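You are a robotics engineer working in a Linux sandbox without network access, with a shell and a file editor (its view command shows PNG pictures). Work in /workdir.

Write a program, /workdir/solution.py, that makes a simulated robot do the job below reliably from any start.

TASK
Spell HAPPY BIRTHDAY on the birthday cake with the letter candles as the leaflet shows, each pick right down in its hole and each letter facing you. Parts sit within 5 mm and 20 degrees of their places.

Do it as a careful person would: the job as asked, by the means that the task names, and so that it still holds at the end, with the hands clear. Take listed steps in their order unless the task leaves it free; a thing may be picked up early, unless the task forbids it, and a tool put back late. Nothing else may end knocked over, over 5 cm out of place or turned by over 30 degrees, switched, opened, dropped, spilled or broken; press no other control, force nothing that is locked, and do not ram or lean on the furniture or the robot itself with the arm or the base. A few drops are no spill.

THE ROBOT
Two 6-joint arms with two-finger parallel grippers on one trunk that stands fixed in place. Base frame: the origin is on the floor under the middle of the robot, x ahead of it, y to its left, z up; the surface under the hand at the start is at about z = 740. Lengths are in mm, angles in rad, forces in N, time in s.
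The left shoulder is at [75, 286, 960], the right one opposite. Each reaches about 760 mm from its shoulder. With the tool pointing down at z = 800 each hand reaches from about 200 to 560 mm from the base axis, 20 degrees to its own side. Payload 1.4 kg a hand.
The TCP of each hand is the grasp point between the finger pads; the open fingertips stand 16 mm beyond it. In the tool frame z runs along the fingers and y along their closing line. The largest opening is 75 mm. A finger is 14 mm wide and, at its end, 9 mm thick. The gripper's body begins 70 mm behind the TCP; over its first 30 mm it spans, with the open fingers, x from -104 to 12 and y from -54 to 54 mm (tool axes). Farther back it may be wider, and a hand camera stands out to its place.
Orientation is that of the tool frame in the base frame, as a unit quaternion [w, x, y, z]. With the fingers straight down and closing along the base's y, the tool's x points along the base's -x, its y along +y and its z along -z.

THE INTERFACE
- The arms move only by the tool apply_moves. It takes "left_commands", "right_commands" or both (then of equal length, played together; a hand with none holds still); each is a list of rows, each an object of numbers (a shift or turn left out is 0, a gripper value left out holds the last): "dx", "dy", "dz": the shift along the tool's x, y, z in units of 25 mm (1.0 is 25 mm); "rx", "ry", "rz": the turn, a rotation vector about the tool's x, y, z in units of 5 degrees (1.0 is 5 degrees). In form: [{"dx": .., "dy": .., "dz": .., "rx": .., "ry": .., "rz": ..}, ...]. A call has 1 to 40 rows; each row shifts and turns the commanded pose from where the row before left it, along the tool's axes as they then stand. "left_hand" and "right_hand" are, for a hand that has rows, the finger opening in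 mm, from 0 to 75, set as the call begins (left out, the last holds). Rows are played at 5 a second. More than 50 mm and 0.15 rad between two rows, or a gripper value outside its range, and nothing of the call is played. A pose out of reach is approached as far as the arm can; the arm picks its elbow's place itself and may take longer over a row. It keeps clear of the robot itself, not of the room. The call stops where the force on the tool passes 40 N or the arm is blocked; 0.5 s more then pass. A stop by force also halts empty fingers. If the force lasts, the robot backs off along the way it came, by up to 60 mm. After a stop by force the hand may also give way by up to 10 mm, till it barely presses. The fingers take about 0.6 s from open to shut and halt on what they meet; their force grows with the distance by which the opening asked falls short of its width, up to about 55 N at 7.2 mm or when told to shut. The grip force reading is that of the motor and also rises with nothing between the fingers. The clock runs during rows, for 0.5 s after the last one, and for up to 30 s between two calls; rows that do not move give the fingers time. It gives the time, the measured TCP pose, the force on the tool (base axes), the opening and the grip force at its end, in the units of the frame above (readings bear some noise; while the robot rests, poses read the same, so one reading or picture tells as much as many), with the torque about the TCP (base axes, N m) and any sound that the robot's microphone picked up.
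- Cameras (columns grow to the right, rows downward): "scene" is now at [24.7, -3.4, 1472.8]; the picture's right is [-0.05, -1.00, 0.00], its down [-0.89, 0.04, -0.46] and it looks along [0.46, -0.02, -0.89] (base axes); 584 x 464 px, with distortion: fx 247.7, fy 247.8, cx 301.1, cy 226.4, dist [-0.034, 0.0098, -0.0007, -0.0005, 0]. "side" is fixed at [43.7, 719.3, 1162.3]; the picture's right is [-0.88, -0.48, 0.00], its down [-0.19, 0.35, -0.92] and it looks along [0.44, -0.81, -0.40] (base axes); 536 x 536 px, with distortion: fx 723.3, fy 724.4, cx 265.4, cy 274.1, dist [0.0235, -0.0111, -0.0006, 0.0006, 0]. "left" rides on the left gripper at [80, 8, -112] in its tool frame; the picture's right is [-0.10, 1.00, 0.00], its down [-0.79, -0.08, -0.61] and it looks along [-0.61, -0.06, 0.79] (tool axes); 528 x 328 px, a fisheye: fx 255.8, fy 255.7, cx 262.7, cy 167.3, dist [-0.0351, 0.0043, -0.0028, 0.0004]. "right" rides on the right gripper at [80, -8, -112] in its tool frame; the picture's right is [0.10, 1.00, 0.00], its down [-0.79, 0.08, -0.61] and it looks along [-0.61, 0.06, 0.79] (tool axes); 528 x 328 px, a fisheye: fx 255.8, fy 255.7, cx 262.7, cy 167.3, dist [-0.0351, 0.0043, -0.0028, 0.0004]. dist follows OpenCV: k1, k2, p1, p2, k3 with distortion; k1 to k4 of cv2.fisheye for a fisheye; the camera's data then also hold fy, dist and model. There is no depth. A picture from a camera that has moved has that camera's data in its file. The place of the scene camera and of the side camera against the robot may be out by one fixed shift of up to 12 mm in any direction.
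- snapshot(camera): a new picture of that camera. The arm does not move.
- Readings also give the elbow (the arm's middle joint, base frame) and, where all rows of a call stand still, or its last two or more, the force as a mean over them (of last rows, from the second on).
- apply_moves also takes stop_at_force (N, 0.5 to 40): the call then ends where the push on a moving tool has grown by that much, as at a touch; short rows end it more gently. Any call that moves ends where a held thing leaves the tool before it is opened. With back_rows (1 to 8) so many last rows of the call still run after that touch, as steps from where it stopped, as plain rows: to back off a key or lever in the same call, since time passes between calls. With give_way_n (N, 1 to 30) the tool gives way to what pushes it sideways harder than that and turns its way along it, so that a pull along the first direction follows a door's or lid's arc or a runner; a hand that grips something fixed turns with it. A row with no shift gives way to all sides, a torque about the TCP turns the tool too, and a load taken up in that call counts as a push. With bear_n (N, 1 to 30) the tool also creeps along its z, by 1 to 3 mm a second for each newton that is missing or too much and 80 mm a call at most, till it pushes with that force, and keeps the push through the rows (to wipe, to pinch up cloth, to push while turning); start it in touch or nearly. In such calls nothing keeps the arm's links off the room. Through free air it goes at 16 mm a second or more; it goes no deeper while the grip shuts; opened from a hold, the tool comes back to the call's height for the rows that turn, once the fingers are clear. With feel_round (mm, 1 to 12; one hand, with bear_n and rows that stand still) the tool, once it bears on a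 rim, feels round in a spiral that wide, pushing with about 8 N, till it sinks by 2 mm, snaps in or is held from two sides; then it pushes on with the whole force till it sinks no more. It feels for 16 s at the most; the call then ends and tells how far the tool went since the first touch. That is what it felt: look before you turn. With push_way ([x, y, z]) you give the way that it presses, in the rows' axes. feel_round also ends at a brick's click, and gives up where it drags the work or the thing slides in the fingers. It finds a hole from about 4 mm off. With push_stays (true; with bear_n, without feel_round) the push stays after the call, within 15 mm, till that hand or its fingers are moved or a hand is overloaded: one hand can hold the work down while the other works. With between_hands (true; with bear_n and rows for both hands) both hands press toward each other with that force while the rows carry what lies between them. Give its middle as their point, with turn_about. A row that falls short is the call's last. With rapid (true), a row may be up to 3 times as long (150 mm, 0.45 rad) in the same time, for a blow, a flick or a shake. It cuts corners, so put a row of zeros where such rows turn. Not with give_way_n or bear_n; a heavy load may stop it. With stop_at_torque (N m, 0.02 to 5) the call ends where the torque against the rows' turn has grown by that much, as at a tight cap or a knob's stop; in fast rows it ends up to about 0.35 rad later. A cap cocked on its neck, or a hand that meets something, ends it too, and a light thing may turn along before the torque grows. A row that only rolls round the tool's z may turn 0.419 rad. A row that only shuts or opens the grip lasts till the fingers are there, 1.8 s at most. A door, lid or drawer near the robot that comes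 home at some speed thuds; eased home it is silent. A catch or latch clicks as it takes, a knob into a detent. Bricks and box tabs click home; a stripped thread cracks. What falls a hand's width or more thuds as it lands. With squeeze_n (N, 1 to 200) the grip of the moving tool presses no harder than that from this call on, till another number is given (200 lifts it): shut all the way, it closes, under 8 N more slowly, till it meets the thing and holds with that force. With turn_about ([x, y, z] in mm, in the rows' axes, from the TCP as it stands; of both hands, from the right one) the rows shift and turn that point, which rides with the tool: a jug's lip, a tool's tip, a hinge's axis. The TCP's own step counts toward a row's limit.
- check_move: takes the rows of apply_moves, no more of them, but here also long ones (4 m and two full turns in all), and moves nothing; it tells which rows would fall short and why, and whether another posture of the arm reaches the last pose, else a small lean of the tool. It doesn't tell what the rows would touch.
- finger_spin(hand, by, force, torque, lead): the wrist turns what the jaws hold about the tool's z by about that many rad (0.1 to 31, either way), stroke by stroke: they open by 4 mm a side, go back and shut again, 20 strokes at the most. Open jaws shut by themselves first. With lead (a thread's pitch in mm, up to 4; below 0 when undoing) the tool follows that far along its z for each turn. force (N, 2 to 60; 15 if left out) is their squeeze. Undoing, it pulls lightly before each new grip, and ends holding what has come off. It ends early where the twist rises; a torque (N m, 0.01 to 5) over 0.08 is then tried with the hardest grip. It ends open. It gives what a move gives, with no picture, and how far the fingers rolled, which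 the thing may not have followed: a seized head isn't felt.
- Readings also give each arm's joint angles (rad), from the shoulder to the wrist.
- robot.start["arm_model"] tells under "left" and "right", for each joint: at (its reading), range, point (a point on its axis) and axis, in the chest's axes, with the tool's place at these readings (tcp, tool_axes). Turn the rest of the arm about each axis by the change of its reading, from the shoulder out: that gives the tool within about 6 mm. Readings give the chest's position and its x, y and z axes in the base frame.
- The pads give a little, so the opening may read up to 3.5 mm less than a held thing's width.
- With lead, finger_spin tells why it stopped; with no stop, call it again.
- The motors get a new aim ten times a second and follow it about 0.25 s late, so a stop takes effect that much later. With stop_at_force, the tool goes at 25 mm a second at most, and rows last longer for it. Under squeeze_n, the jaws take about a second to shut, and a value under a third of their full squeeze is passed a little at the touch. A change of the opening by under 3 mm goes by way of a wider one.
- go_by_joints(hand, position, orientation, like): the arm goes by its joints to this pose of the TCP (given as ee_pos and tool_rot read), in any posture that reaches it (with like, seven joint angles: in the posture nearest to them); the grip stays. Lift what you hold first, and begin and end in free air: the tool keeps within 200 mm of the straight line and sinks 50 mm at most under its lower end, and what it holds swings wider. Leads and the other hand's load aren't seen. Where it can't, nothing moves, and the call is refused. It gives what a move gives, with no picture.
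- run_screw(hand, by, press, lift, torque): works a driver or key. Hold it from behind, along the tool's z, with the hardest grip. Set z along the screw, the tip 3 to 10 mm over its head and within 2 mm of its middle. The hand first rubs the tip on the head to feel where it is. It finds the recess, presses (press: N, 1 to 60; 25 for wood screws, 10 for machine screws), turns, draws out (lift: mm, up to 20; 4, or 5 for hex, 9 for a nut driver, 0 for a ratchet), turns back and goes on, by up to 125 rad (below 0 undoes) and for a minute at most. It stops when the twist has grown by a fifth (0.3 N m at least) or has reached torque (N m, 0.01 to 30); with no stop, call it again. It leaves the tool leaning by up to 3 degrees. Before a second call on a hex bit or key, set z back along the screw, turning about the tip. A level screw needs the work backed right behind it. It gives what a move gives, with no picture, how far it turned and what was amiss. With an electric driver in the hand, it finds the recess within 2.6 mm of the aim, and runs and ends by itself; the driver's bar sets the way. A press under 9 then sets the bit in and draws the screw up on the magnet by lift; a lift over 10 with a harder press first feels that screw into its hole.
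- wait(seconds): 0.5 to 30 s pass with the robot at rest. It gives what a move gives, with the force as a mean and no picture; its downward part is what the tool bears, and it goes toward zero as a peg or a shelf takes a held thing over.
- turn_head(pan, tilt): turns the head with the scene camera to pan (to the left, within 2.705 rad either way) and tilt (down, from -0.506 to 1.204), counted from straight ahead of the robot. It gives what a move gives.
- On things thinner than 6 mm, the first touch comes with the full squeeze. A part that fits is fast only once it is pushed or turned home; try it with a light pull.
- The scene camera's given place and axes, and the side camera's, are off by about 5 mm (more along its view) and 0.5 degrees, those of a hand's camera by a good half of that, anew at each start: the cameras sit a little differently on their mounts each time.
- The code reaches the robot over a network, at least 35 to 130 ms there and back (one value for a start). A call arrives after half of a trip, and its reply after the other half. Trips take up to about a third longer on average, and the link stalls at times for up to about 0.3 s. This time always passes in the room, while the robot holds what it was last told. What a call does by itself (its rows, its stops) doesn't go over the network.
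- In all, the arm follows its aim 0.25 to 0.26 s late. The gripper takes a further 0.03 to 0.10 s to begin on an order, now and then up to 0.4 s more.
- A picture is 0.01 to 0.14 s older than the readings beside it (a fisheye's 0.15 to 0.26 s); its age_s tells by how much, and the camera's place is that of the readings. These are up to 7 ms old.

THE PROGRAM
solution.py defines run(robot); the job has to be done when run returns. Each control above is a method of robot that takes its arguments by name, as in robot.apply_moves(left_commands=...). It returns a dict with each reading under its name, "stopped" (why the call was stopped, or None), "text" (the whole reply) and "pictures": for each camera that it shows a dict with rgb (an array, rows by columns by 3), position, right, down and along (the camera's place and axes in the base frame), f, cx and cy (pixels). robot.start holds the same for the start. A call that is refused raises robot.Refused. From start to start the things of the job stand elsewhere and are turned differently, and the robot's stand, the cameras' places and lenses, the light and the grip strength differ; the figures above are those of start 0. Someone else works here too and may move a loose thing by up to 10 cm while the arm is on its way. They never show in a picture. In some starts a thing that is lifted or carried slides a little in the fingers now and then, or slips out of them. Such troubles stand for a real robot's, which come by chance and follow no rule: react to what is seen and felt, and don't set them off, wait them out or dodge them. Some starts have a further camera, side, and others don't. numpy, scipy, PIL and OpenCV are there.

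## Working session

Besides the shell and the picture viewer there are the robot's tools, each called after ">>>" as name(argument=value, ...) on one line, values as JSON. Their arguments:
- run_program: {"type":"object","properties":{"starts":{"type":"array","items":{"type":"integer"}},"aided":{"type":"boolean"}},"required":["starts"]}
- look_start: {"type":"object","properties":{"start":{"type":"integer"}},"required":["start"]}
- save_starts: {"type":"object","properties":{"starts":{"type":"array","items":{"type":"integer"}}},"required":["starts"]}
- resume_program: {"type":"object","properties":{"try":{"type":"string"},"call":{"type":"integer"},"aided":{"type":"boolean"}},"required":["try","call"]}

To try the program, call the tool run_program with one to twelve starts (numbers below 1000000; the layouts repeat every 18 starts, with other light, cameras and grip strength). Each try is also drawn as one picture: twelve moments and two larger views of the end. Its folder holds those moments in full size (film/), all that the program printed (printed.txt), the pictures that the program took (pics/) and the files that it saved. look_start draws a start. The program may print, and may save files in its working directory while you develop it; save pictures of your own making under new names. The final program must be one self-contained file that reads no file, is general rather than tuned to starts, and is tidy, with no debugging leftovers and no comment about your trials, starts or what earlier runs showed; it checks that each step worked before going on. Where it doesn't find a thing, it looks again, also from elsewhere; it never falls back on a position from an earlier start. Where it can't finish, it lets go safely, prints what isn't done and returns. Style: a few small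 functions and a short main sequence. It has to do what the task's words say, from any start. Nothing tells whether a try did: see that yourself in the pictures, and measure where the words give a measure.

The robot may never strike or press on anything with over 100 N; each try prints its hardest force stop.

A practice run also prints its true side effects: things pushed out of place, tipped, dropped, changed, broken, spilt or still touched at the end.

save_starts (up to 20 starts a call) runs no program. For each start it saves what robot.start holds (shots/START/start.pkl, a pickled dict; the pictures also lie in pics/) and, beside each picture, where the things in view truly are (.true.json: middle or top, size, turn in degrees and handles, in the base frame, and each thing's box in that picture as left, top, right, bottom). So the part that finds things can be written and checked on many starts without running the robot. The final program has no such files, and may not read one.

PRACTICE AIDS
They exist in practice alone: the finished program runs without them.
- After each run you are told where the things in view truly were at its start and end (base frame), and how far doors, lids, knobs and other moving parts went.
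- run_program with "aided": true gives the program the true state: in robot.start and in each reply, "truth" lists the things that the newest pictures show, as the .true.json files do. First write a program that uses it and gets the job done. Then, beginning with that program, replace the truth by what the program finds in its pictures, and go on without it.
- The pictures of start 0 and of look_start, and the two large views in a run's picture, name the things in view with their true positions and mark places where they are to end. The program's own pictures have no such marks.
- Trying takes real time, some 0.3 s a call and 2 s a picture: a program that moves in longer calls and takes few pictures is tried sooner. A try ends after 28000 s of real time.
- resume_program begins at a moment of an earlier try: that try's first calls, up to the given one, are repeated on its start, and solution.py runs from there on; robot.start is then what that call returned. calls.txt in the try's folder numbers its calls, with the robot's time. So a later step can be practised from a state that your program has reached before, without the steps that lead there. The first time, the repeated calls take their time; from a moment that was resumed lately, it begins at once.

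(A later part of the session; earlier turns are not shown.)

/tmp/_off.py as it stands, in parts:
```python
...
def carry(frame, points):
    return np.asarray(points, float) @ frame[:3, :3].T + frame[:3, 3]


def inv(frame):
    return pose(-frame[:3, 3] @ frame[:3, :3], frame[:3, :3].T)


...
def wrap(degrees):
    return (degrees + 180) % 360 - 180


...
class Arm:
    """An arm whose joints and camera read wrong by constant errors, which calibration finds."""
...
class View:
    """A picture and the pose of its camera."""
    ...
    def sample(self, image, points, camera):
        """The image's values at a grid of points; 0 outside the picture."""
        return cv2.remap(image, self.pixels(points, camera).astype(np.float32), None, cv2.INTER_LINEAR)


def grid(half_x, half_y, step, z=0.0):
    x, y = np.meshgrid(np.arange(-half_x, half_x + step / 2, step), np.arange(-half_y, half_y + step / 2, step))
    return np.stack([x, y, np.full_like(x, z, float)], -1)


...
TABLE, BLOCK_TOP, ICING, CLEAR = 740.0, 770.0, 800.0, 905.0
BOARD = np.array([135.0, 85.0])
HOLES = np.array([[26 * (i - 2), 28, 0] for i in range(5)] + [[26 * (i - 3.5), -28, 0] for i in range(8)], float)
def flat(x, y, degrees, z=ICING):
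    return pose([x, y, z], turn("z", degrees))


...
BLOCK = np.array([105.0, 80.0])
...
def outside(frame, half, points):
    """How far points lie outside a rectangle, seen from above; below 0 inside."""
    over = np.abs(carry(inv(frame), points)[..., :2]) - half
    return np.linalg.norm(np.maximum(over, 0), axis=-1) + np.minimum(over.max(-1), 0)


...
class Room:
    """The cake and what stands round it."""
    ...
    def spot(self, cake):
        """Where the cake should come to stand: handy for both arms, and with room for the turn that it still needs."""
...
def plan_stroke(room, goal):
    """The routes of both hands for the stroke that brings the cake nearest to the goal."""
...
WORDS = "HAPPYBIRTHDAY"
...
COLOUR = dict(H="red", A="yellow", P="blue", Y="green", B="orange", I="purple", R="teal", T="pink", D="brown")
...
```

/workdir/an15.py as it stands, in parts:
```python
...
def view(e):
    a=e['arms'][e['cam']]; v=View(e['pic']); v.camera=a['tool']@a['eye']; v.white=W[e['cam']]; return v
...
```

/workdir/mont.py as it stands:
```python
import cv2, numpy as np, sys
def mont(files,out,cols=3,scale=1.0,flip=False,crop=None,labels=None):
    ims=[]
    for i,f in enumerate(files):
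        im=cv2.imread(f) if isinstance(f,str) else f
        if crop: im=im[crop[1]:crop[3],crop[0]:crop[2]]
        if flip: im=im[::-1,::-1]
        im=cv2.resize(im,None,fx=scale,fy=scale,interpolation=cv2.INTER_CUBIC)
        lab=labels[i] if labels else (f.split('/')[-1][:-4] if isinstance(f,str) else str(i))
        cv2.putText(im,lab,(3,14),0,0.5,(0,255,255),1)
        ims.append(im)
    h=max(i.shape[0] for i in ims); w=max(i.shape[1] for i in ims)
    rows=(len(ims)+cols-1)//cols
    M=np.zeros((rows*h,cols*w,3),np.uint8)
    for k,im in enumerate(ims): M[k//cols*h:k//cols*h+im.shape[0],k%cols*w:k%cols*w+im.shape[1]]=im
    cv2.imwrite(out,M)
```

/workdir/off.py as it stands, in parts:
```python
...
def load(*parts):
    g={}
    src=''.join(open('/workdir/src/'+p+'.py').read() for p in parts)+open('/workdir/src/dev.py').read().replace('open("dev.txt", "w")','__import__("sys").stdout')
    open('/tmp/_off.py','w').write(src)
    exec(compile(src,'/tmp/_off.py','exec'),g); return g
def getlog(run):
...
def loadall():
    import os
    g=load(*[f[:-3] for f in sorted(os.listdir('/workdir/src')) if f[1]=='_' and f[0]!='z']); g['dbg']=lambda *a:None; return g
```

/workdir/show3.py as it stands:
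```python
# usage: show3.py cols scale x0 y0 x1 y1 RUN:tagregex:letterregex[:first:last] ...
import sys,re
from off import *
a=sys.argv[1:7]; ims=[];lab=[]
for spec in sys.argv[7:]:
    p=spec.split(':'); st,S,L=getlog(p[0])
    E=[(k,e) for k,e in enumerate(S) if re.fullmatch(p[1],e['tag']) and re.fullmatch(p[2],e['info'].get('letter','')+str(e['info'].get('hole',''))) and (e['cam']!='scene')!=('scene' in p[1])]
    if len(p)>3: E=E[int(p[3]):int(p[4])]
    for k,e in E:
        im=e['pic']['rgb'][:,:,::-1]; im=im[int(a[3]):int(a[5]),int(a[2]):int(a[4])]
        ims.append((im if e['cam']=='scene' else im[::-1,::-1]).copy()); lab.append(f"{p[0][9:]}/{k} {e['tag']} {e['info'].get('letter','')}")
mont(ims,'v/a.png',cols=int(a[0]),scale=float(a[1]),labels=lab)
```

View /workdir/v/a.png

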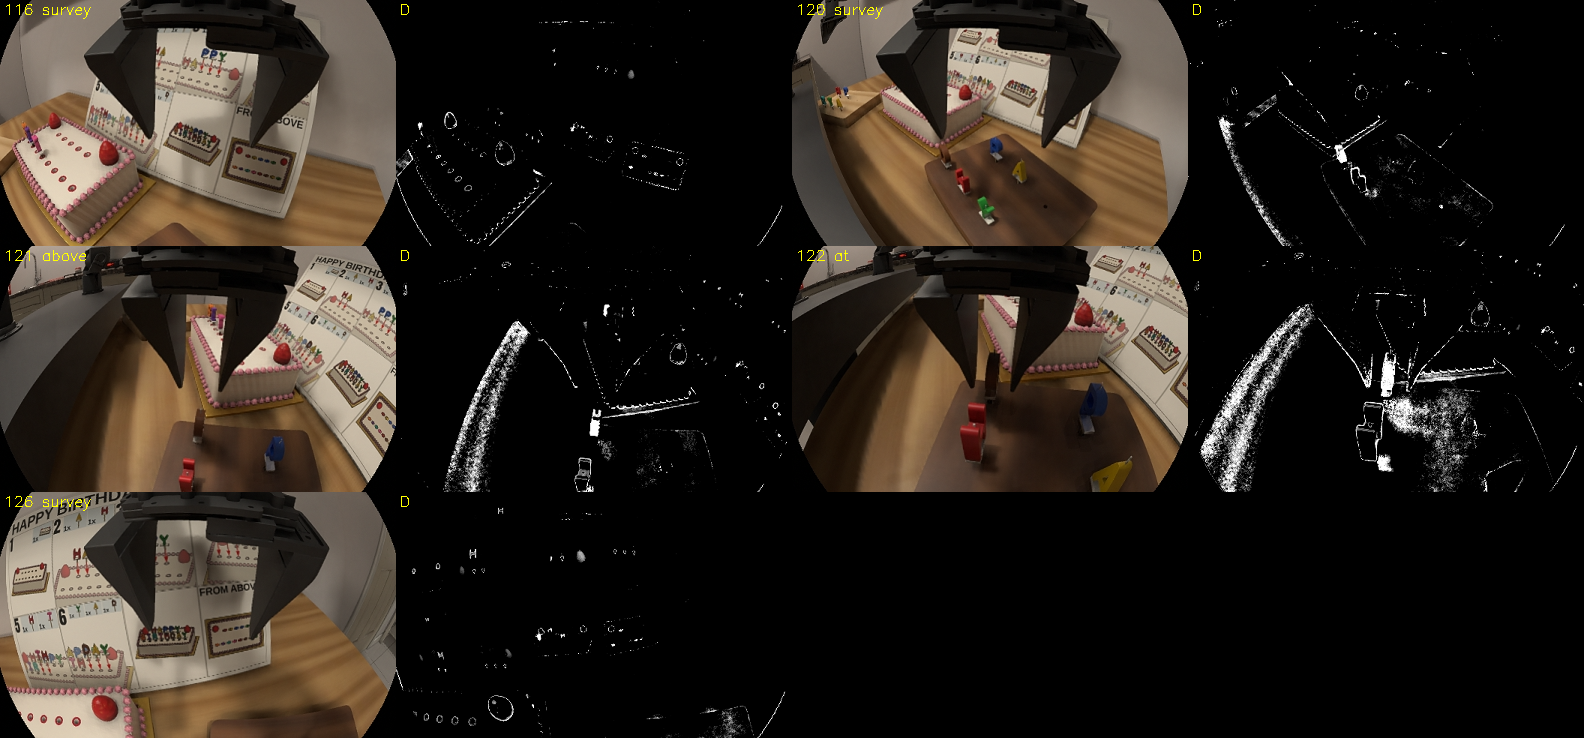

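```bash
cd /workdir && cat > an20.py <<'E'
from off import *
import numpy as np, json
g=loadall(); globals().update({k:v for k,v in g.items() if k[0]!='_'})
data=[]
for run in sorted(os.path.basename(d) for d in glob.glob('runs/01[1-7]*')+glob.glob('runs/009*')+glob.glob('runs/006*')):
    if not os.path.exists(f'runs/{run}/log.pkl'): continue
    st,S,L=getlog(run); E=[e for e in S if e['cam']=='scene' and e['truth']]
    prev=None
    for k,e in enumerate(E):
        a=e['arms']
        if len(a)<2 or any(abs(a[h]['tool'][1,3])<440 for h in a): continue
        T={n:[t for t in e['truth'] if n in t['name']] for n in('birthday','pale c','dark c')}
        if not all(T.values()): continue
        data.append((run,k,e['pic'],{n:T[n][0] for n in T}))
pickle.dump(data,open('scenes.pkl','wb')); print(len(data))
E
python an20.py; cat > an21.py <<'E'
from off import *
import numpy as np
from multiprocessing import Pool
g=loadall(); globals().update({k:v for k,v in g.items() if k[0]!='_'})
data=pickle.load(open('scenes.pkl','rb'))
def job(d):
    run,k,pic,T=d; view=View(pic); cake=flat(*T['birthday']['centre'][:2],T['birthday']['yaw']); out=[]
    blue = view.log[..., 2] - view.log[..., 0]
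    white = np.median(view.sample(blue, carry(cake, grid(100, 15, 5)), view.camera))
    for side,n in((1,'pale c'),(-1,'dark c')):
        true=flat(*T[n]['centre'][:2],T[n]['yaw'],770); step=3.2; res={0:[-99,-99],1:[-99,-99]}
        for degrees in range(-150,-29,3):
            frame = flat(430, 340 * side, degrees, BLOCK_TOP); plan = carry(frame, grid(340, 340, step))
            seen = cv2.GaussianBlur(view.sample(view.log, plan, view.camera), (0, 0), 0.8); score=0
            for axis, half, length in ((1, BLOCK[0], BLOCK[1]), (0, BLOCK[1], BLOCK[0])):
                slope = ndimage.uniform_filter1d(np.gradient(seen, axis=axis), int(1.7 * length / step), axis=1 - axis)
                edge = np.log(np.minimum(np.linalg.norm(slope, axis=2), 0.2) + 0.005)
                score = score + np.roll(edge, round(half / step), axis) + np.roll(edge, -round(half / step), axis)
            allowed = (outside(cake, BOARD, plan) > 70) & (side * (plan[..., 1] - cake[1, 3]) > 100)
            score[~allowed | (np.linalg.norm(plan - frame[:3, 3], axis=2) > 240)] = -np.inf
            foreign=ndimage.uniform_filter(np.float32(seen[...,2]-seen[...,0]>white-0.18),(int(150/step),int(200/step)))
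            near=(np.linalg.norm(plan-true[:3,3],axis=2)<28)&(abs(degrees-T[n]['yaw'])<9)
            for w,s in((0,score),(1,score-15*foreign)):
                res[w][0]=max(res[w][0],s[near].max(initial=-99)); res[w][1]=max(res[w][1],s[~near].max())
        inner=view.sample(blue,carry(true,grid(90,70,4)),view.camera)-white
        out.append((round(res[0][0]-res[0][1],1),round(res[1][0]-res[1][1],1),round(float(np.median(inner)),2),round(float(np.mean(inner>-0.18)),2)))
    return run,k,out
if __name__=='__main__':
    R=Pool(os.cpu_count()).map(job,data); by={}
    for run,k,o in R: by.setdefault(run,[]).append(o)
    for run,o in by.items():
        o=np.array(o); print(run,len(o),'old',o[:,:,0].min(0),'new',o[:,:,1].min(0),'inner',o[:,:,2].max(0).round(2).tolist(),o[:,:,3].max(0).tolist())
E
nproc; time python an21.py
```

```text
2Traceback (most recent call last):
  File "/workdir/an20.py", line 11, in <module>
    if len(a)<2 or any(abs(a[h]['tool'][1,3])<440 for h in a): continue
                   ~~~^^^^^^^^^^^^^^^^^^^^^^^^^^^^^^^^^^^^^^^
  File "/workdir/an20.py", line 11, in <genexpr>
    if len(a)<2 or any(abs(a[h]['tool'][1,3])<440 for h in a): continue
                           ~~~~^^^^^^^^
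KeyError: 'tool'
Traceback (most recent call last):
  File "/workdir/an21.py", line 5, in <module>
    data=pickle.load(open('scenes.pkl','rb'))
                     ~~~~^^^^^^^^^^^^^^^^^^^
FileNotFoundError: [Errno 2] No such file or directory: 'scenes.pkl'

real	0m1.701s
user	0m1.145s
sys	0m0.112s
```

```bash
cd /workdir && sed -i "s/a\[h\]\['tool'\]\[1,3\]/a[h]['read'][1,3]/" an20.py && python an20.py && time python an21.py
```

```text
169
006_start0 3 old [2.2 1.8] new [1.7 1.9] inner [-0.38, -0.49] [0.07, 0.06]
006_start13 3 old [1.3 2.6] new [1.5 2.4] inner [-0.36, -0.5] [0.05, 0.05]
006_start16 3 old [1.2 0.3] new [ 0.9 -0. ] inner [-0.38, -0.48] [0.07, 0.07]
006_start7 3 old [2.1 0.9] new [2.1 0.6] inner [-0.38, -0.5] [0.06, 0.08]
009_start10 5 old [1.6 2.1] new [1.3 1.4] inner [-0.38, -0.49] [0.07, 0.08]
009_start2 7 old [1.8 1.4] new [1.  0.9] inner [-0.4, -0.52] [0.07, 0.07]
009_start6 8 old [ 1.1 -0.1] new [-0.3  0.1] inner [-0.36, -0.46] [0.13, 0.07]
011_start0 6 old [1.3 1.8] new [0.9 1.5] inner [-0.36, -0.49] [0.07, 0.06]
011_start1 12 old [2.1 2.1] new [1.7 1.8] inner [-0.37, -0.51] [0.06, 0.06]
011_start3 6 old [2.3 1. ] new [2.  0.6] inner [-0.36, -0.5] [0.06, 0.07]
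011_start4 8 old [1.1 1.2] new [0.7 1.2] inner [-0.36, -0.51] [0.07, 0.06]
011_start5 9 old [2.1 1.6] new [1.9 1.8] inner [-0.36, -0.51] [0.05, 0.07]
012_start20 8 old [2.  1.8] new [1.6 1.2] inner [-0.38, -0.49] [0.07, 0.07]
012_start23 9 old [1.8 1.7] new [1.4 1.4] inner [-0.38, -0.49] [0.06, 0.08]
012_start24 39 old [0.9 0. ] new [-0.4  0.3] inner [-0.44, -0.54] [0.15, 0.06]
012_start25 6 old [1.5 1.4] new [1.5 1.2] inner [-0.36, -0.49] [0.06, 0.07]
012_start26 5 old [2.  1.8] new [1.8 1.2] inner [-0.39, -0.51] [0.07, 0.08]
012_start27 6 old [1.5 0.8] new [1.2 0.5] inner [-0.35, -0.48] [0.06, 0.08]
012_start28 7 old [1.4 2.1] new [1.1 1.5] inner [-0.36, -0.51] [0.07, 0.07]
012_start29 7 old [1.5 0.4] new [1.5 0.3] inner [-0.37, -0.51] [0.06, 0.07]
013_start13 1 old [1.3 2.7] new [1.5 2.5] inner [-0.36, -0.5] [0.05, 0.05]
013_start17 1 old [ 1.6 -0.8] new [ 1.1 -0.5] inner [-0.38, -0.52] [0.05, 0.08]
013_start6 1 old [1.3 0.1] new [1.2 0.1] inner [-0.37, -0.47] [0.13, 0.07]
016_start14 3 old [1.4 2.1] new [1.2 1.9] inner [-0.38, -0.47] [0.06, 0.07]
017_start15 3 old [1.  2.1] new [0.7 2. ] inner [-0.36, -0.47] [0.06, 0.06]
real	3m51.579s
user	7m17.280s
sys	0m1.141s
```

```bash
cd /workdir && python - <<'E'
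from off import *
import numpy as np
g=loadall(); globals().update({k:v for k,v in g.items() if k[0]!='_'})
data=pickle.load(open('scenes.pkl','rb')); seen=set(); ims=[];lab=[]
for run,k,pic,T in data[::-1]:
    s=int(run.split('start')[1])
    if s in seen or s not in(24,17,16,29,27,7,3,4,13,26,10,14): continue
    seen.add(s); v=View(pic)
    ims.append(v.sample(v.rgb,carry(flat(430,0,-90,770),grid(620,300,2.4)),v.camera)[::-1,:,::-1].copy()); lab.append(run)
mont(ims,'v/a.png',cols=3,scale=1,labels=lab)
E
```

```text
(no output)
```

View /workdir/v/a.png

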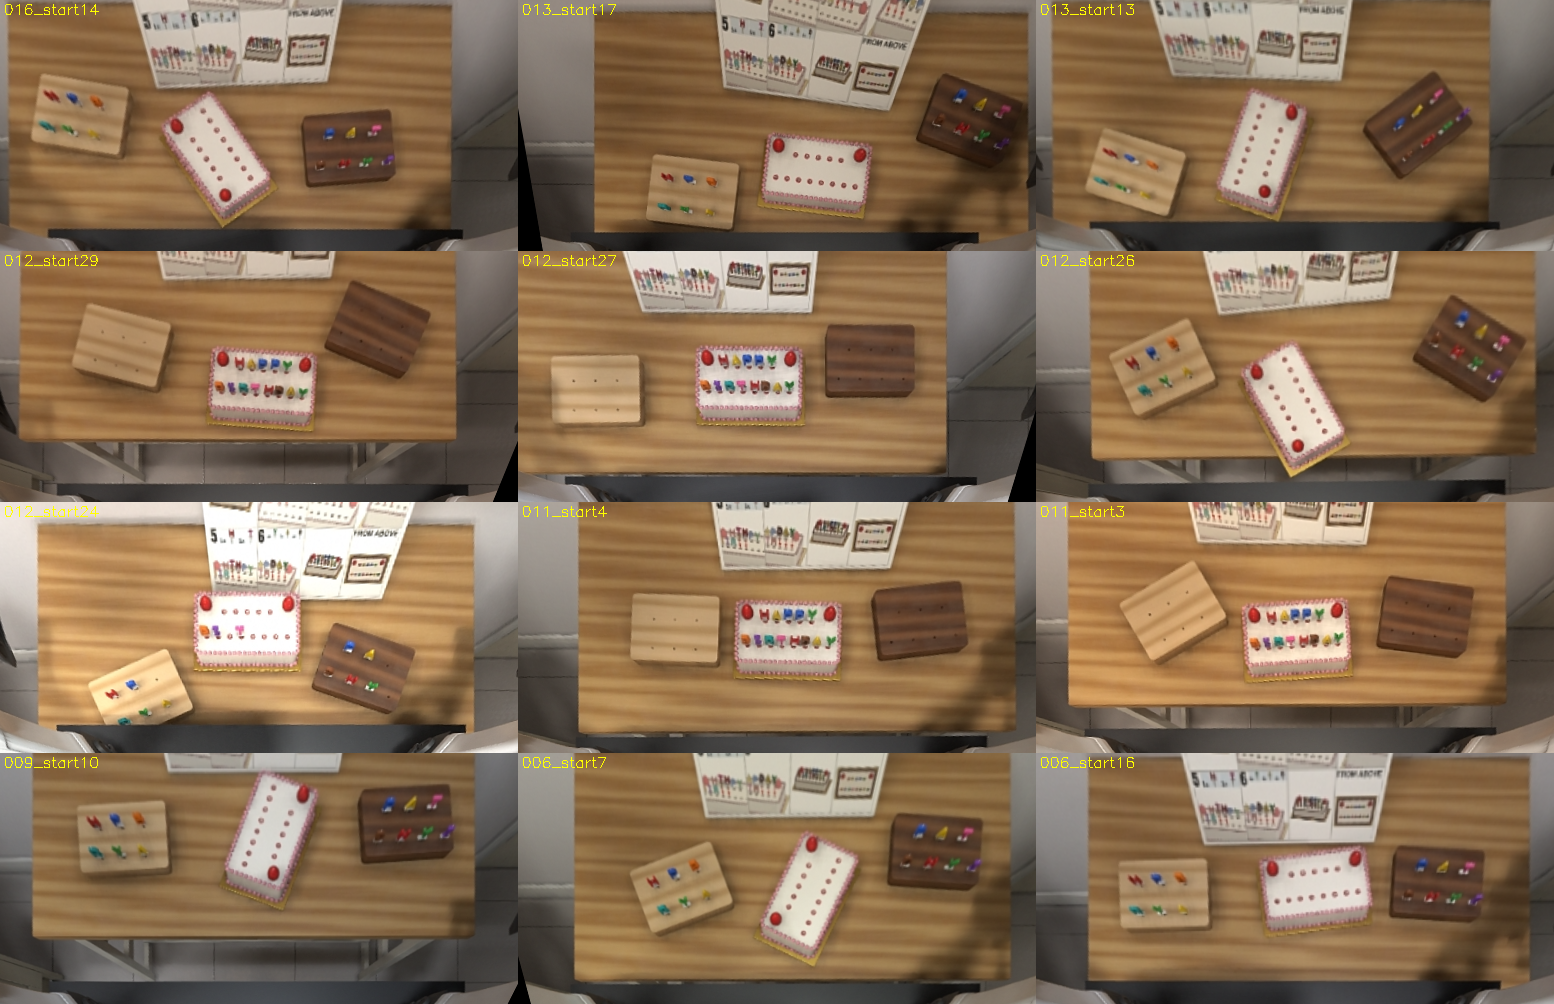

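```bash
cd /workdir && cat > an22.py <<'E'
from off import *
import numpy as np
g=loadall(); globals().update({k:v for k,v in g.items() if k[0]!='_'})
np.set_printoptions(precision=2)
data=pickle.load(open('scenes.pkl','rb')); seen=set(); D=[]
for run,k,pic,T in data:
    s=int(run.split('start')[1])
    if s in seen: continue
    seen.add(s); v=View(pic); F=v.log@np.float32([[1/3,1,-1],[1/3,-1,0],[1/3,0,1]])
    cake=flat(*T['birthday']['centre'][:2],T['birthday']['yaw'])
    table=np.median(v.sample(F,carry(flat(*cake[:2,3],0,740),grid(100,450,10)),v.camera),(0,1))
    out=[]
    for n in('pale c','dark c'):
        b=flat(*T[n]['centre'][:2],T[n]['yaw'],770); x=v.sample(F,carry(b,grid(90,65,4)),v.camera).reshape(-1,3)-table
        out.append(np.percentile(x,[25,75],axis=0).T.ravel())
    print(s,table,*out)
E
python an22.py
```

```text
0 [ 4.69  0.26 -0.64] [ 0.11  0.25 -0.07 -0.03  0.05  0.14] [-0.58 -0.4   0.05  0.09 -0.03  0.06]
13 [ 4.72  0.25 -0.64] [ 0.18  0.31 -0.07 -0.04  0.09  0.17] [-0.59 -0.43  0.06  0.1  -0.03  0.06]
16 [ 4.73  0.24 -0.56] [ 0.12  0.27 -0.07 -0.03  0.04  0.14] [-0.53 -0.36  0.05  0.1  -0.04  0.07]
7 [ 4.76  0.23 -0.63] [ 0.1   0.22 -0.07 -0.04  0.07  0.16] [-0.59 -0.42  0.05  0.1  -0.03  0.08]
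10 [ 4.69  0.22 -0.56] [ 0.09  0.23 -0.08 -0.04  0.07  0.16] [-0.56 -0.37  0.04  0.09 -0.02  0.1 ]
2 [ 4.85  0.28 -0.69] [ 0.01  0.15 -0.06 -0.02  0.05  0.15] [-0.56 -0.36  0.05  0.1  -0.04  0.07]
6 [ 4.78  0.33 -0.71] [-0.01  0.31 -0.08 -0.05  0.07  0.16] [-0.47 -0.31  0.03  0.08 -0.02  0.11]
1 [ 4.84  0.28 -0.66] [ 0.06  0.19 -0.07 -0.03  0.03  0.13] [-0.56 -0.37  0.06  0.1  -0.06  0.04]
3 [ 4.81  0.31 -0.73] [ 0.13  0.27 -0.08 -0.04  0.07  0.16] [-0.53 -0.36  0.04  0.09 -0.03  0.09]
4 [ 4.76  0.26 -0.61] [ 0.11  0.24 -0.07 -0.04  0.03  0.13] [-0.52 -0.35  0.07  0.11 -0.07  0.02]
5 [ 4.75  0.38 -0.84] [ 0.08  0.22 -0.07 -0.04  0.08  0.17] [-0.6  -0.43  0.06  0.1  -0.03  0.07]
20 [ 4.68  0.28 -0.67] [ 0.02  0.16 -0.06 -0.02  0.05  0.15] [-0.57 -0.38  0.05  0.09 -0.03  0.08]
23 [ 4.67  0.25 -0.65] [ 0.05  0.2  -0.07 -0.03  0.07  0.16] [-0.58 -0.4   0.05  0.09 -0.02  0.09]
24 [ 5.04  0.24 -0.58] [-0.1   0.31 -0.13 -0.05  0.08  0.22] [-0.47 -0.32  0.03  0.07 -0.01  0.11]
25 [ 4.77  0.17 -0.48] [ 0.1   0.23 -0.07 -0.03  0.07  0.16] [-0.6  -0.41  0.05  0.09 -0.03  0.08]
26 [ 4.8   0.26 -0.65] [ 0.02  0.15 -0.06 -0.02  0.05  0.15] [-0.62 -0.44  0.06  0.1  -0.03  0.07]
27 [ 4.85  0.24 -0.57] [ 0.11  0.28 -0.07 -0.04  0.06  0.15] [-0.57 -0.4   0.05  0.1  -0.04  0.08]
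28 [ 4.69  0.27 -0.67] [ 0.08  0.21 -0.08 -0.04  0.07  0.17] [-0.56 -0.39  0.05  0.1  -0.03  0.08]
29 [ 4.72  0.29 -0.69] [ 0.08  0.22 -0.08 -0.04  0.06  0.16] [-0.53 -0.35  0.05  0.1  -0.03  0.06]
17 [ 4.65  0.27 -0.67] [ 0.12  0.24 -0.07 -0.04  0.07  0.16] [-0.81 -0.55  0.07  0.11 -0.05  0.04]
14 [ 4.72  0.27 -0.63] [ 0.06  0.21 -0.08 -0.03  0.05  0.16] [-0.49 -0.33  0.04  0.09 -0.01  0.1 ]
15 [ 4.72  0.25 -0.61] [ 0.18  0.32 -0.08 -0.04  0.06  0.16] [-0.55 -0.38  0.05  0.09 -0.03  0.08]
```

```bash
cd /workdir && cat > an21.py <<'E'
from off import *
import numpy as np
from multiprocessing import Pool
cv2=__import__('cv2'); cv2.setNumThreads(1)
g=loadall(); globals().update({k:v for k,v in g.items() if k[0]!='_'})
data=pickle.load(open('scenes.pkl','rb')); by={}
for d in data: by.setdefault(d[0],[]).append(d)
data=[x for v in by.values() for x in ([v[0],v[-1]] if len(v)>3 else v[:1])]
WS=(0,10,20,40)
def job(d):
    run,k,pic,T=d; view=View(pic); cake=flat(*T['birthday']['centre'][:2],T['birthday']['yaw']); out=[]
    F=view.log@np.float32([[1/3,1,-1],[1/3,-1,0],[1/3,0,1]])
    F=F-np.median(view.sample(F,carry(flat(*cake[:2,3],0,740),grid(100,450,10)),view.camera),(0,1))
    for side,n,mu in((1,'pale c',(0.17,-0.06,0.11)),(-1,'dark c',(-0.5,0.075,0.03))):
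        m=np.exp(-np.sum(((F-np.float32(mu))/np.float32([0.35,0.05,0.14]))**2,2))
        true=flat(*T[n]['centre'][:2],T[n]['yaw'],770); step=3.2; res={w:[-99,-99,None] for w in WS}
        for degrees in range(-150,-29,3):
            frame = flat(430, 340 * side, degrees, BLOCK_TOP); plan = carry(frame, grid(340, 340, step))
            seen = cv2.GaussianBlur(view.sample(view.log, plan, view.camera), (0, 0), 0.8); score=0
            for axis, half, length in ((1, BLOCK[0], BLOCK[1]), (0, BLOCK[1], BLOCK[0])):
                slope = ndimage.uniform_filter1d(np.gradient(seen, axis=axis), int(1.7 * length / step), axis=1 - axis)
                edge = np.log(np.minimum(np.linalg.norm(slope, axis=2), 0.2) + 0.005)
                score = score + np.roll(edge, round(half / step), axis) + np.roll(edge, -round(half / step), axis)
            allowed = (outside(cake, BOARD, plan) > 70) & (side * (plan[..., 1] - cake[1, 3]) > 100)
            score[~allowed | (np.linalg.norm(plan - frame[:3, 3], axis=2) > 240)] = -np.inf
            inner=cv2.blur(view.sample(m,plan,view.camera),(int(210/step),int(160/step)))
            near=(np.linalg.norm(plan-true[:3,3],axis=2)<28)&(abs(degrees-T[n]['yaw'])<9)
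            for w in WS:
                s=score+w*inner
                if s.max()>max(res[w][:2]): res[w][2]=(np.linalg.norm((plan[np.unravel_index(s.argmax(),s.shape)]-true[:3,3])),abs(degrees-T[n]['yaw']))
                res[w][0]=max(res[w][0],s[near].max(initial=-99)); res[w][1]=max(res[w][1],s[~near].max())
        out.append([res[w][0]-res[w][1] for w in WS]+[*res[20][2]])
    return run,k,out
if __name__=='__main__':
    R=Pool(2).map(job,data); by={}
    for run,k,o in R: by.setdefault(run,[]).append(o)
    for run,o in by.items():
        o=np.array(o); print(run,*[(str(o[:,i,:4].min(0))+str(o[:,i,4:].max(0).round())) for i in (0,1)])
E
time python an21.py
```

```text
006_start0 [2.2 3.1 3.6 4.5][4. 1.] [1.8 2.8 3.5 4.7][5. 2.]
006_start13 [1.3 2.7 3.2 4.1][14.  1.] [2.7 3.  3.2 3.7][14.  1.]
006_start16 [1.2 2.7 3.7 4.6][8. 2.] [0.3 1.4 2.5 3.2][2. 2.]
006_start7 [2.1 2.5 2.9 3.8][7. 0.] [0.9 1.7 2.4 3.9][7. 1.]
009_start10 [1.6 2.7 3.1 3.9][9. 1.] [2.1 3.  3.3 3.9][4. 1.]
009_start2 [1.9 2.4 2.8 3.6][12.  0.] [1.4 2.6 3.8 4.7][6. 1.]
009_start6 [1.2 1.7 1.9 2.1][9. 0.] [0.1 1.8 2.8 3.4][7. 0.]
011_start0 [2.2 3.  3.5 4.3][4. 1.] [1.8 2.8 3.5 4.7][7. 2.]
011_start1 [2.2 2.8 3.3 4.1][4. 1.] [2.4 3.2 3.5 4. ][6. 0.]
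011_start3 [2.3 2.9 3.3 4. ][11.  0.] [1.  2.4 3.  3.7][15.  2.]
011_start4 [1.5 2.5 3.3 4.8][17.  1.] [1.2 1.7 2.2 3.2][15.  0.]
011_start5 [2.2 3.3 3.9 4.8][13.  2.] [1.9 2.3 2.6 3.1][21.  0.]
012_start20 [2.1 2.6 3.  3.9][12.  0.] [1.8 3.4 4.  4.5][11.  1.]
012_start23 [2.  3.3 3.8 4.7][13.  2.] [1.7 2.7 3.2 3.7][17.  0.]
012_start24 [1.2 1.5 1.9 2.2][17.  0.] [0.1 2.3 3.2 3.6][14.  1.]
012_start25 [1.5 2.3 2.8 3.7][18.  0.] [1.4 2.1 2.7 4. ][15.  1.]
012_start26 [2.  3.  3.3 4.1][4. 0.] [1.8 2.7 3.4 4.3][11.  2.]
012_start27 [1.7 3.1 3.9 5.1][15.  1.] [0.8 2.  2.3 3. ][16.  0.]
012_start28 [1.4 2.6 3.4 4.3][4. 1.] [2.2 3.3 3.6 4.2][9. 1.]
012_start29 [1.5 2.2 2.6 3.6][14.  1.] [0.4 0.9 1.5 2.5][14.  1.]
013_start13 [1.3 2.7 3.2 4.1][14.  1.] [2.7 3.  3.2 3.7][14.  1.]
013_start17 [1.6 2.7 3.2 4.2][7. 1.] [-0.8  0.4  0.8  1.5][14.  1.]
013_start6 [1.3 1.8 2.  2.3][9. 0.] [0.1 2.4 2.8 3.4][7. 0.]
016_start14 [1.4 2.5 3.3 3.9][15.  0.] [2.2 3.1 3.7 4.5][5. 1.]
017_start15 [1.  2.4 2.8 3.5][8. 0.] [2.1 2.5 2.8 3.5][15.  1.]
real	1m21.469s
user	2m20.461s
sys	0m0.876s
```

```bash
cd /workdir && cat > final.py <<'E'
from off import *
import numpy as np
g=loadall(); globals().update({k:v for k,v in g.items() if k[0]!='_'})
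for run in sorted(os.path.basename(d) for d in glob.glob('runs/'+sys.argv[1]+'*')):
    st,S,L=getlog(run); e=S[-1]
    if not e['truth']: continue
    ck=[t for t in e['truth'] if 'birthday' in t['name']]
    if not ck: continue
    tc=flat(*ck[0]['centre'][:2],ck[0]['yaw']); out=[]
    for h,l in enumerate(WORDS):
        ts=[t for t in e['truth'] if COLOUR[l]+' letter' in t['name'] and np.linalg.norm(carry(inv(tc),t['centre'])[:2]-HOLES[h][:2])<5]
        out.append(f"{l}{wrap(ts[0]['yaw']-ck[0]['yaw']):+.0f}"+('' if ts[0]['centre'][2]==807 else f"z{ts[0]['centre'][2]}") if ts else l+'??')
    print(run,ck[0]['yaw'],*out)
E
python final.py '01[12]'; python show3.py 4 0.75 0 0 528 328 '012_start20:final:.*' '012_start25:final:.*' '012_start27:final:.*' '012_start29:final:.*'
```

```text
011_start0 -88.0 H+0 A+0 P+0 P+0 Y+0 B+0 I+0 R+0 T+0 H-1 D+0 A+0 Y-1
011_start1 -88.0 H-1 A+0 P-1 P+0 Y+0 B-1 I+1 R-1 T?? H+0 D+0 A?? Y-1
011_start12 -91.0 H-1 A+0 P+0 P+0 Y+0 B+0 I+2 R+0 T+0 H+0 D+0 A+0 Y+0
011_start3 -87.0 H+0 A+0 P+0 P+0 Y+0 B+0 I+0 R+0 T+0 H+0 D+0 A+0 Y+0
011_start4 -92.0 H+0 A+0 P+0 P+0 Y+0 B+0 I+1 R-1 T+1 H+1 D+1 A+1 Y+1
011_start5 -91.0 H+0 A+0 P+1 P+0 Y+1 B+0 I+1 R+0 T?? H+0 D+0 A+1 Y-1
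012_start20 -92.0 H+0 A+0 P+0 P-1 Y+0 B+0 I-2 R+0 T-1 H+0 D-1 A-2 Y-1
012_start23 -91.0 H+0 A+0 P+0 P?? Y?? B?? I?? R?? T?? H?? D?? A?? Y??
012_start24 -90.0 H?? A?? P?? P?? Y?? B+0 I-1 R?? T+0 H?? D?? A?? Y??
012_start25 -90.0 H+0 A+0 P-1 P-1 Y-1 B+0 I+0 R+0 T-1 H-1 D-1 A-1 Y-1
012_start26 29.0 H?? A?? P?? P?? Y?? B?? I?? R?? T?? H?? D?? A?? Y??
012_start27 -90.0 H+0 A-1 P+0 P-1 Y-1 B+0 I-1 R+0 T-1 H-1 D-1 A+0 Y-1
012_start28 -92.0 H+0 A+0 P+0 P+0 Y+0 B+0 I+1 R+0 T+0 H+0 D+0 A+0 Y+0
012_start29 -94.0 H+0 A+0 P+0 P+0 Y+0 B+0 I+0 R-1 T+0 H+0 D+0 A+1 Y+0
```

View /workdir/v/a.png

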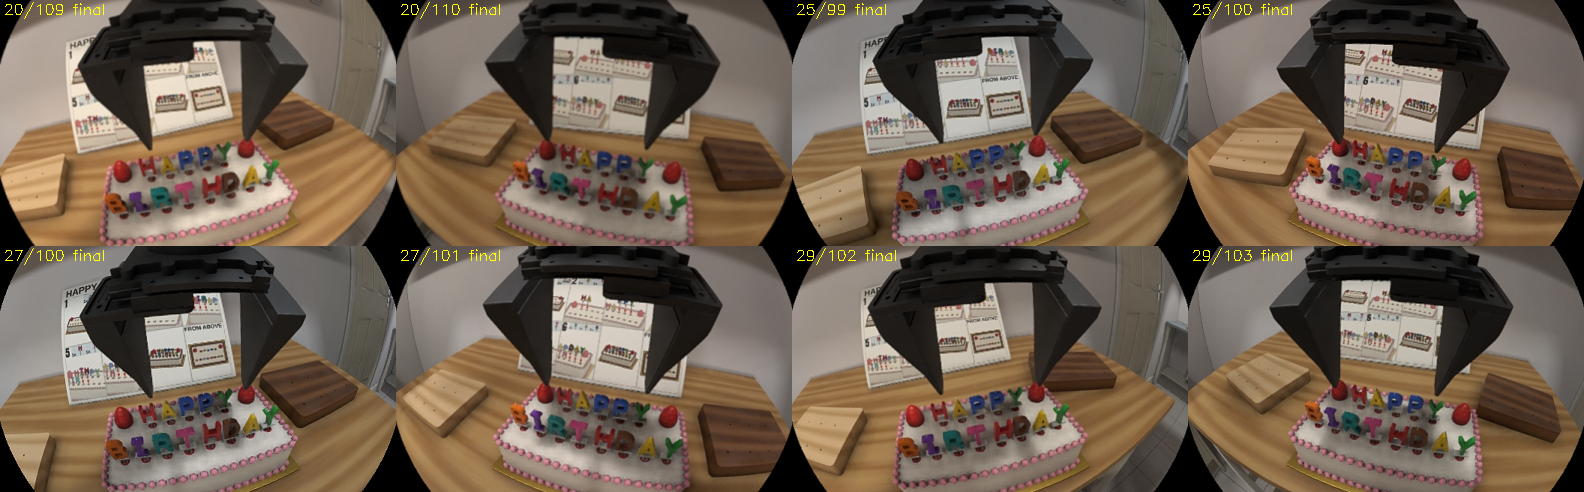

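```bash
cd /workdir && grep -h "^    [lr] " runs/*/dev.txt | grep -o "\['.*" | sed -E 's/[0-9.]+/N/g' | cut -c1-260 | sort | uniq -c | sort -rn | head -12; python - <<'E'
from off import *
import numpy as np,types
g=loadall(); globals().update({k:v for k,v in g.items() if k[0]!='_'})
np.set_printoptions(precision=2)
st,S,L=getlog('012_start26'); e=S[-1]
print([ (l[1],l[2],l[3]['aim']) for l in L if l[0]=='move'][-4:])
E
```

```text
      3 ['heard: thud']
      2 ['stopped in row N (right hand): the force on the tool passed its limit at N N (the readings are from after the stop); the commanded pose is now the measured one']
      1 ['stopped in row N (left hand): the force on the tool passed its limit at N N (the readings are from after the stop); the commanded pose is now the measured one']
[('left', 166.3, array([0.73, 0.01, 2.23, 0.59, 1.88, 1.22])), ('right', 166.3, array([ 0.44,  0.83,  1.03,  1.38,  1.31, -0.14])), ('left', 169.4, array([0.73, 0.26, 2.42, 0.15, 1.88, 1.22])), ('right', 169.4, array([ 0.44,  0.92,  1.25,  1.06,  1.31, -0.14]))]
```

```bash
cd /workdir && grep -rhE "out of reach|fell short|robot's body" runs/00*/printed.txt runs/00*/calls.txt runs/00*/dev.txt 2>/dev/null | grep -v "^check" | sed -E 's/[0-9.]+/N/g' | cut -c1-330 | sort | uniq -c | sort -rn | head -6; python - <<'E'
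from off import *
import numpy as np,types
g=loadall(); globals().update({k:v for k,v in g.items() if k[0]!='_'})
np.set_printoptions(precision=2)
st,S,L=getlog('012_start26'); e=S[-1]
rb=types.SimpleNamespace(start=st); arms=[Arm(rb,h) for h in('left','right')]
for a in arms: a.errors=e['arms'][a.hand]['errors']
room=Room.__new__(Room); room.arms=arms; room.cake=flat(373,3.6,29); room.front,room.back=260,626; room.blocks=[flat(479.6,320.9,-66,770),flat(519.5,-423.9,-123,770)]
g['passes']=lambda r:True
R=plan_stroke(room,room.spot(room.cake))
for a in arms: print(a.hand,np.abs(np.diff(R[a],axis=0)).max(1)); print(np.array(R[a])[[2,3,8,9,10]])
E
```

```text
      1 right N at [N -N N] err [-N -N   N] [ -N   N -N] F [N, N, -N] w N N ['right hand out of reach, approached as far as the arm can: row N (row N: joint N at its end (N is at the shoulder); short by N mm and N rad)']
      1 right N at [N -N N] err [-N  N   -N] [ -N  -N -N] F [-N, -N, N] w N N ['right hand out of reach, approached as far as the arm can: row N (row N: joint N at its end (N is at the shoulder); short by N mm and N rad)']
      1 right N at [N -N N] err [-N   N   N] [ -N    N -N] F [N, -N, -N] w N N ['right hand out of reach, approached as far as the arm can: row N (row N: joint N at its end (N is at the shoulder); short by N mm and N rad)']
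      1 right N at [N -N N] err [   N -N     N] [ -N  -N -N] F [-N, -N, -N] w N N ['right hand out of reach, approached as far as the arm can: row N (row N: joint N at its end (N is at the shoulder); short by N mm and N rad)']
      1 right N at [N -N N ] err [-N -N  -N] [ -N  -N -N] F [N, N, N] w N N ['right hand out of reach, approached as far as the arm can: row N (row N: joint N at its end (N is at the shoulder); short by N mm and N rad)']
      1 right N at [N -N  N] err [-N -N -N] [-N  N  N] F [-N, -N, N] w N N ['right hand out of reach, approached as far as the arm can: row N (row N: joint N at its end (N is at the shoulder); short by N mm and N rad)']
left [0.44 0.07 0.26 0.39 0.35 0.31 0.3  0.32 0.38 0.18 0.13 0.3 ]
[[ 0.75  0.31  2.35  0.18  1.89  1.24]
 [ 0.74  0.28  2.29 -0.08  1.94  1.28]
 [ 0.5   0.81  1.48  0.62  0.95 -0.35]
 [ 0.54  1.01  1.12  0.99  0.89 -0.64]
 [ 0.47  1.    1.12  0.94  1.07 -0.68]]
right [0.31 0.04 0.14 0.28 0.3  0.33 0.36 0.38 0.4  0.28 0.07 0.37]
[[ 0.48  0.92  1.26  1.05  1.31 -0.11]
 [ 0.53  0.93  1.28  1.18  1.17 -0.07]
 [ 0.68  0.35  2.18  0.1   1.5   1.57]
 [ 0.78  0.34  2.18  0.09  1.67  1.97]
 [ 0.78  0.37  2.24  0.37  1.68  1.93]]
```

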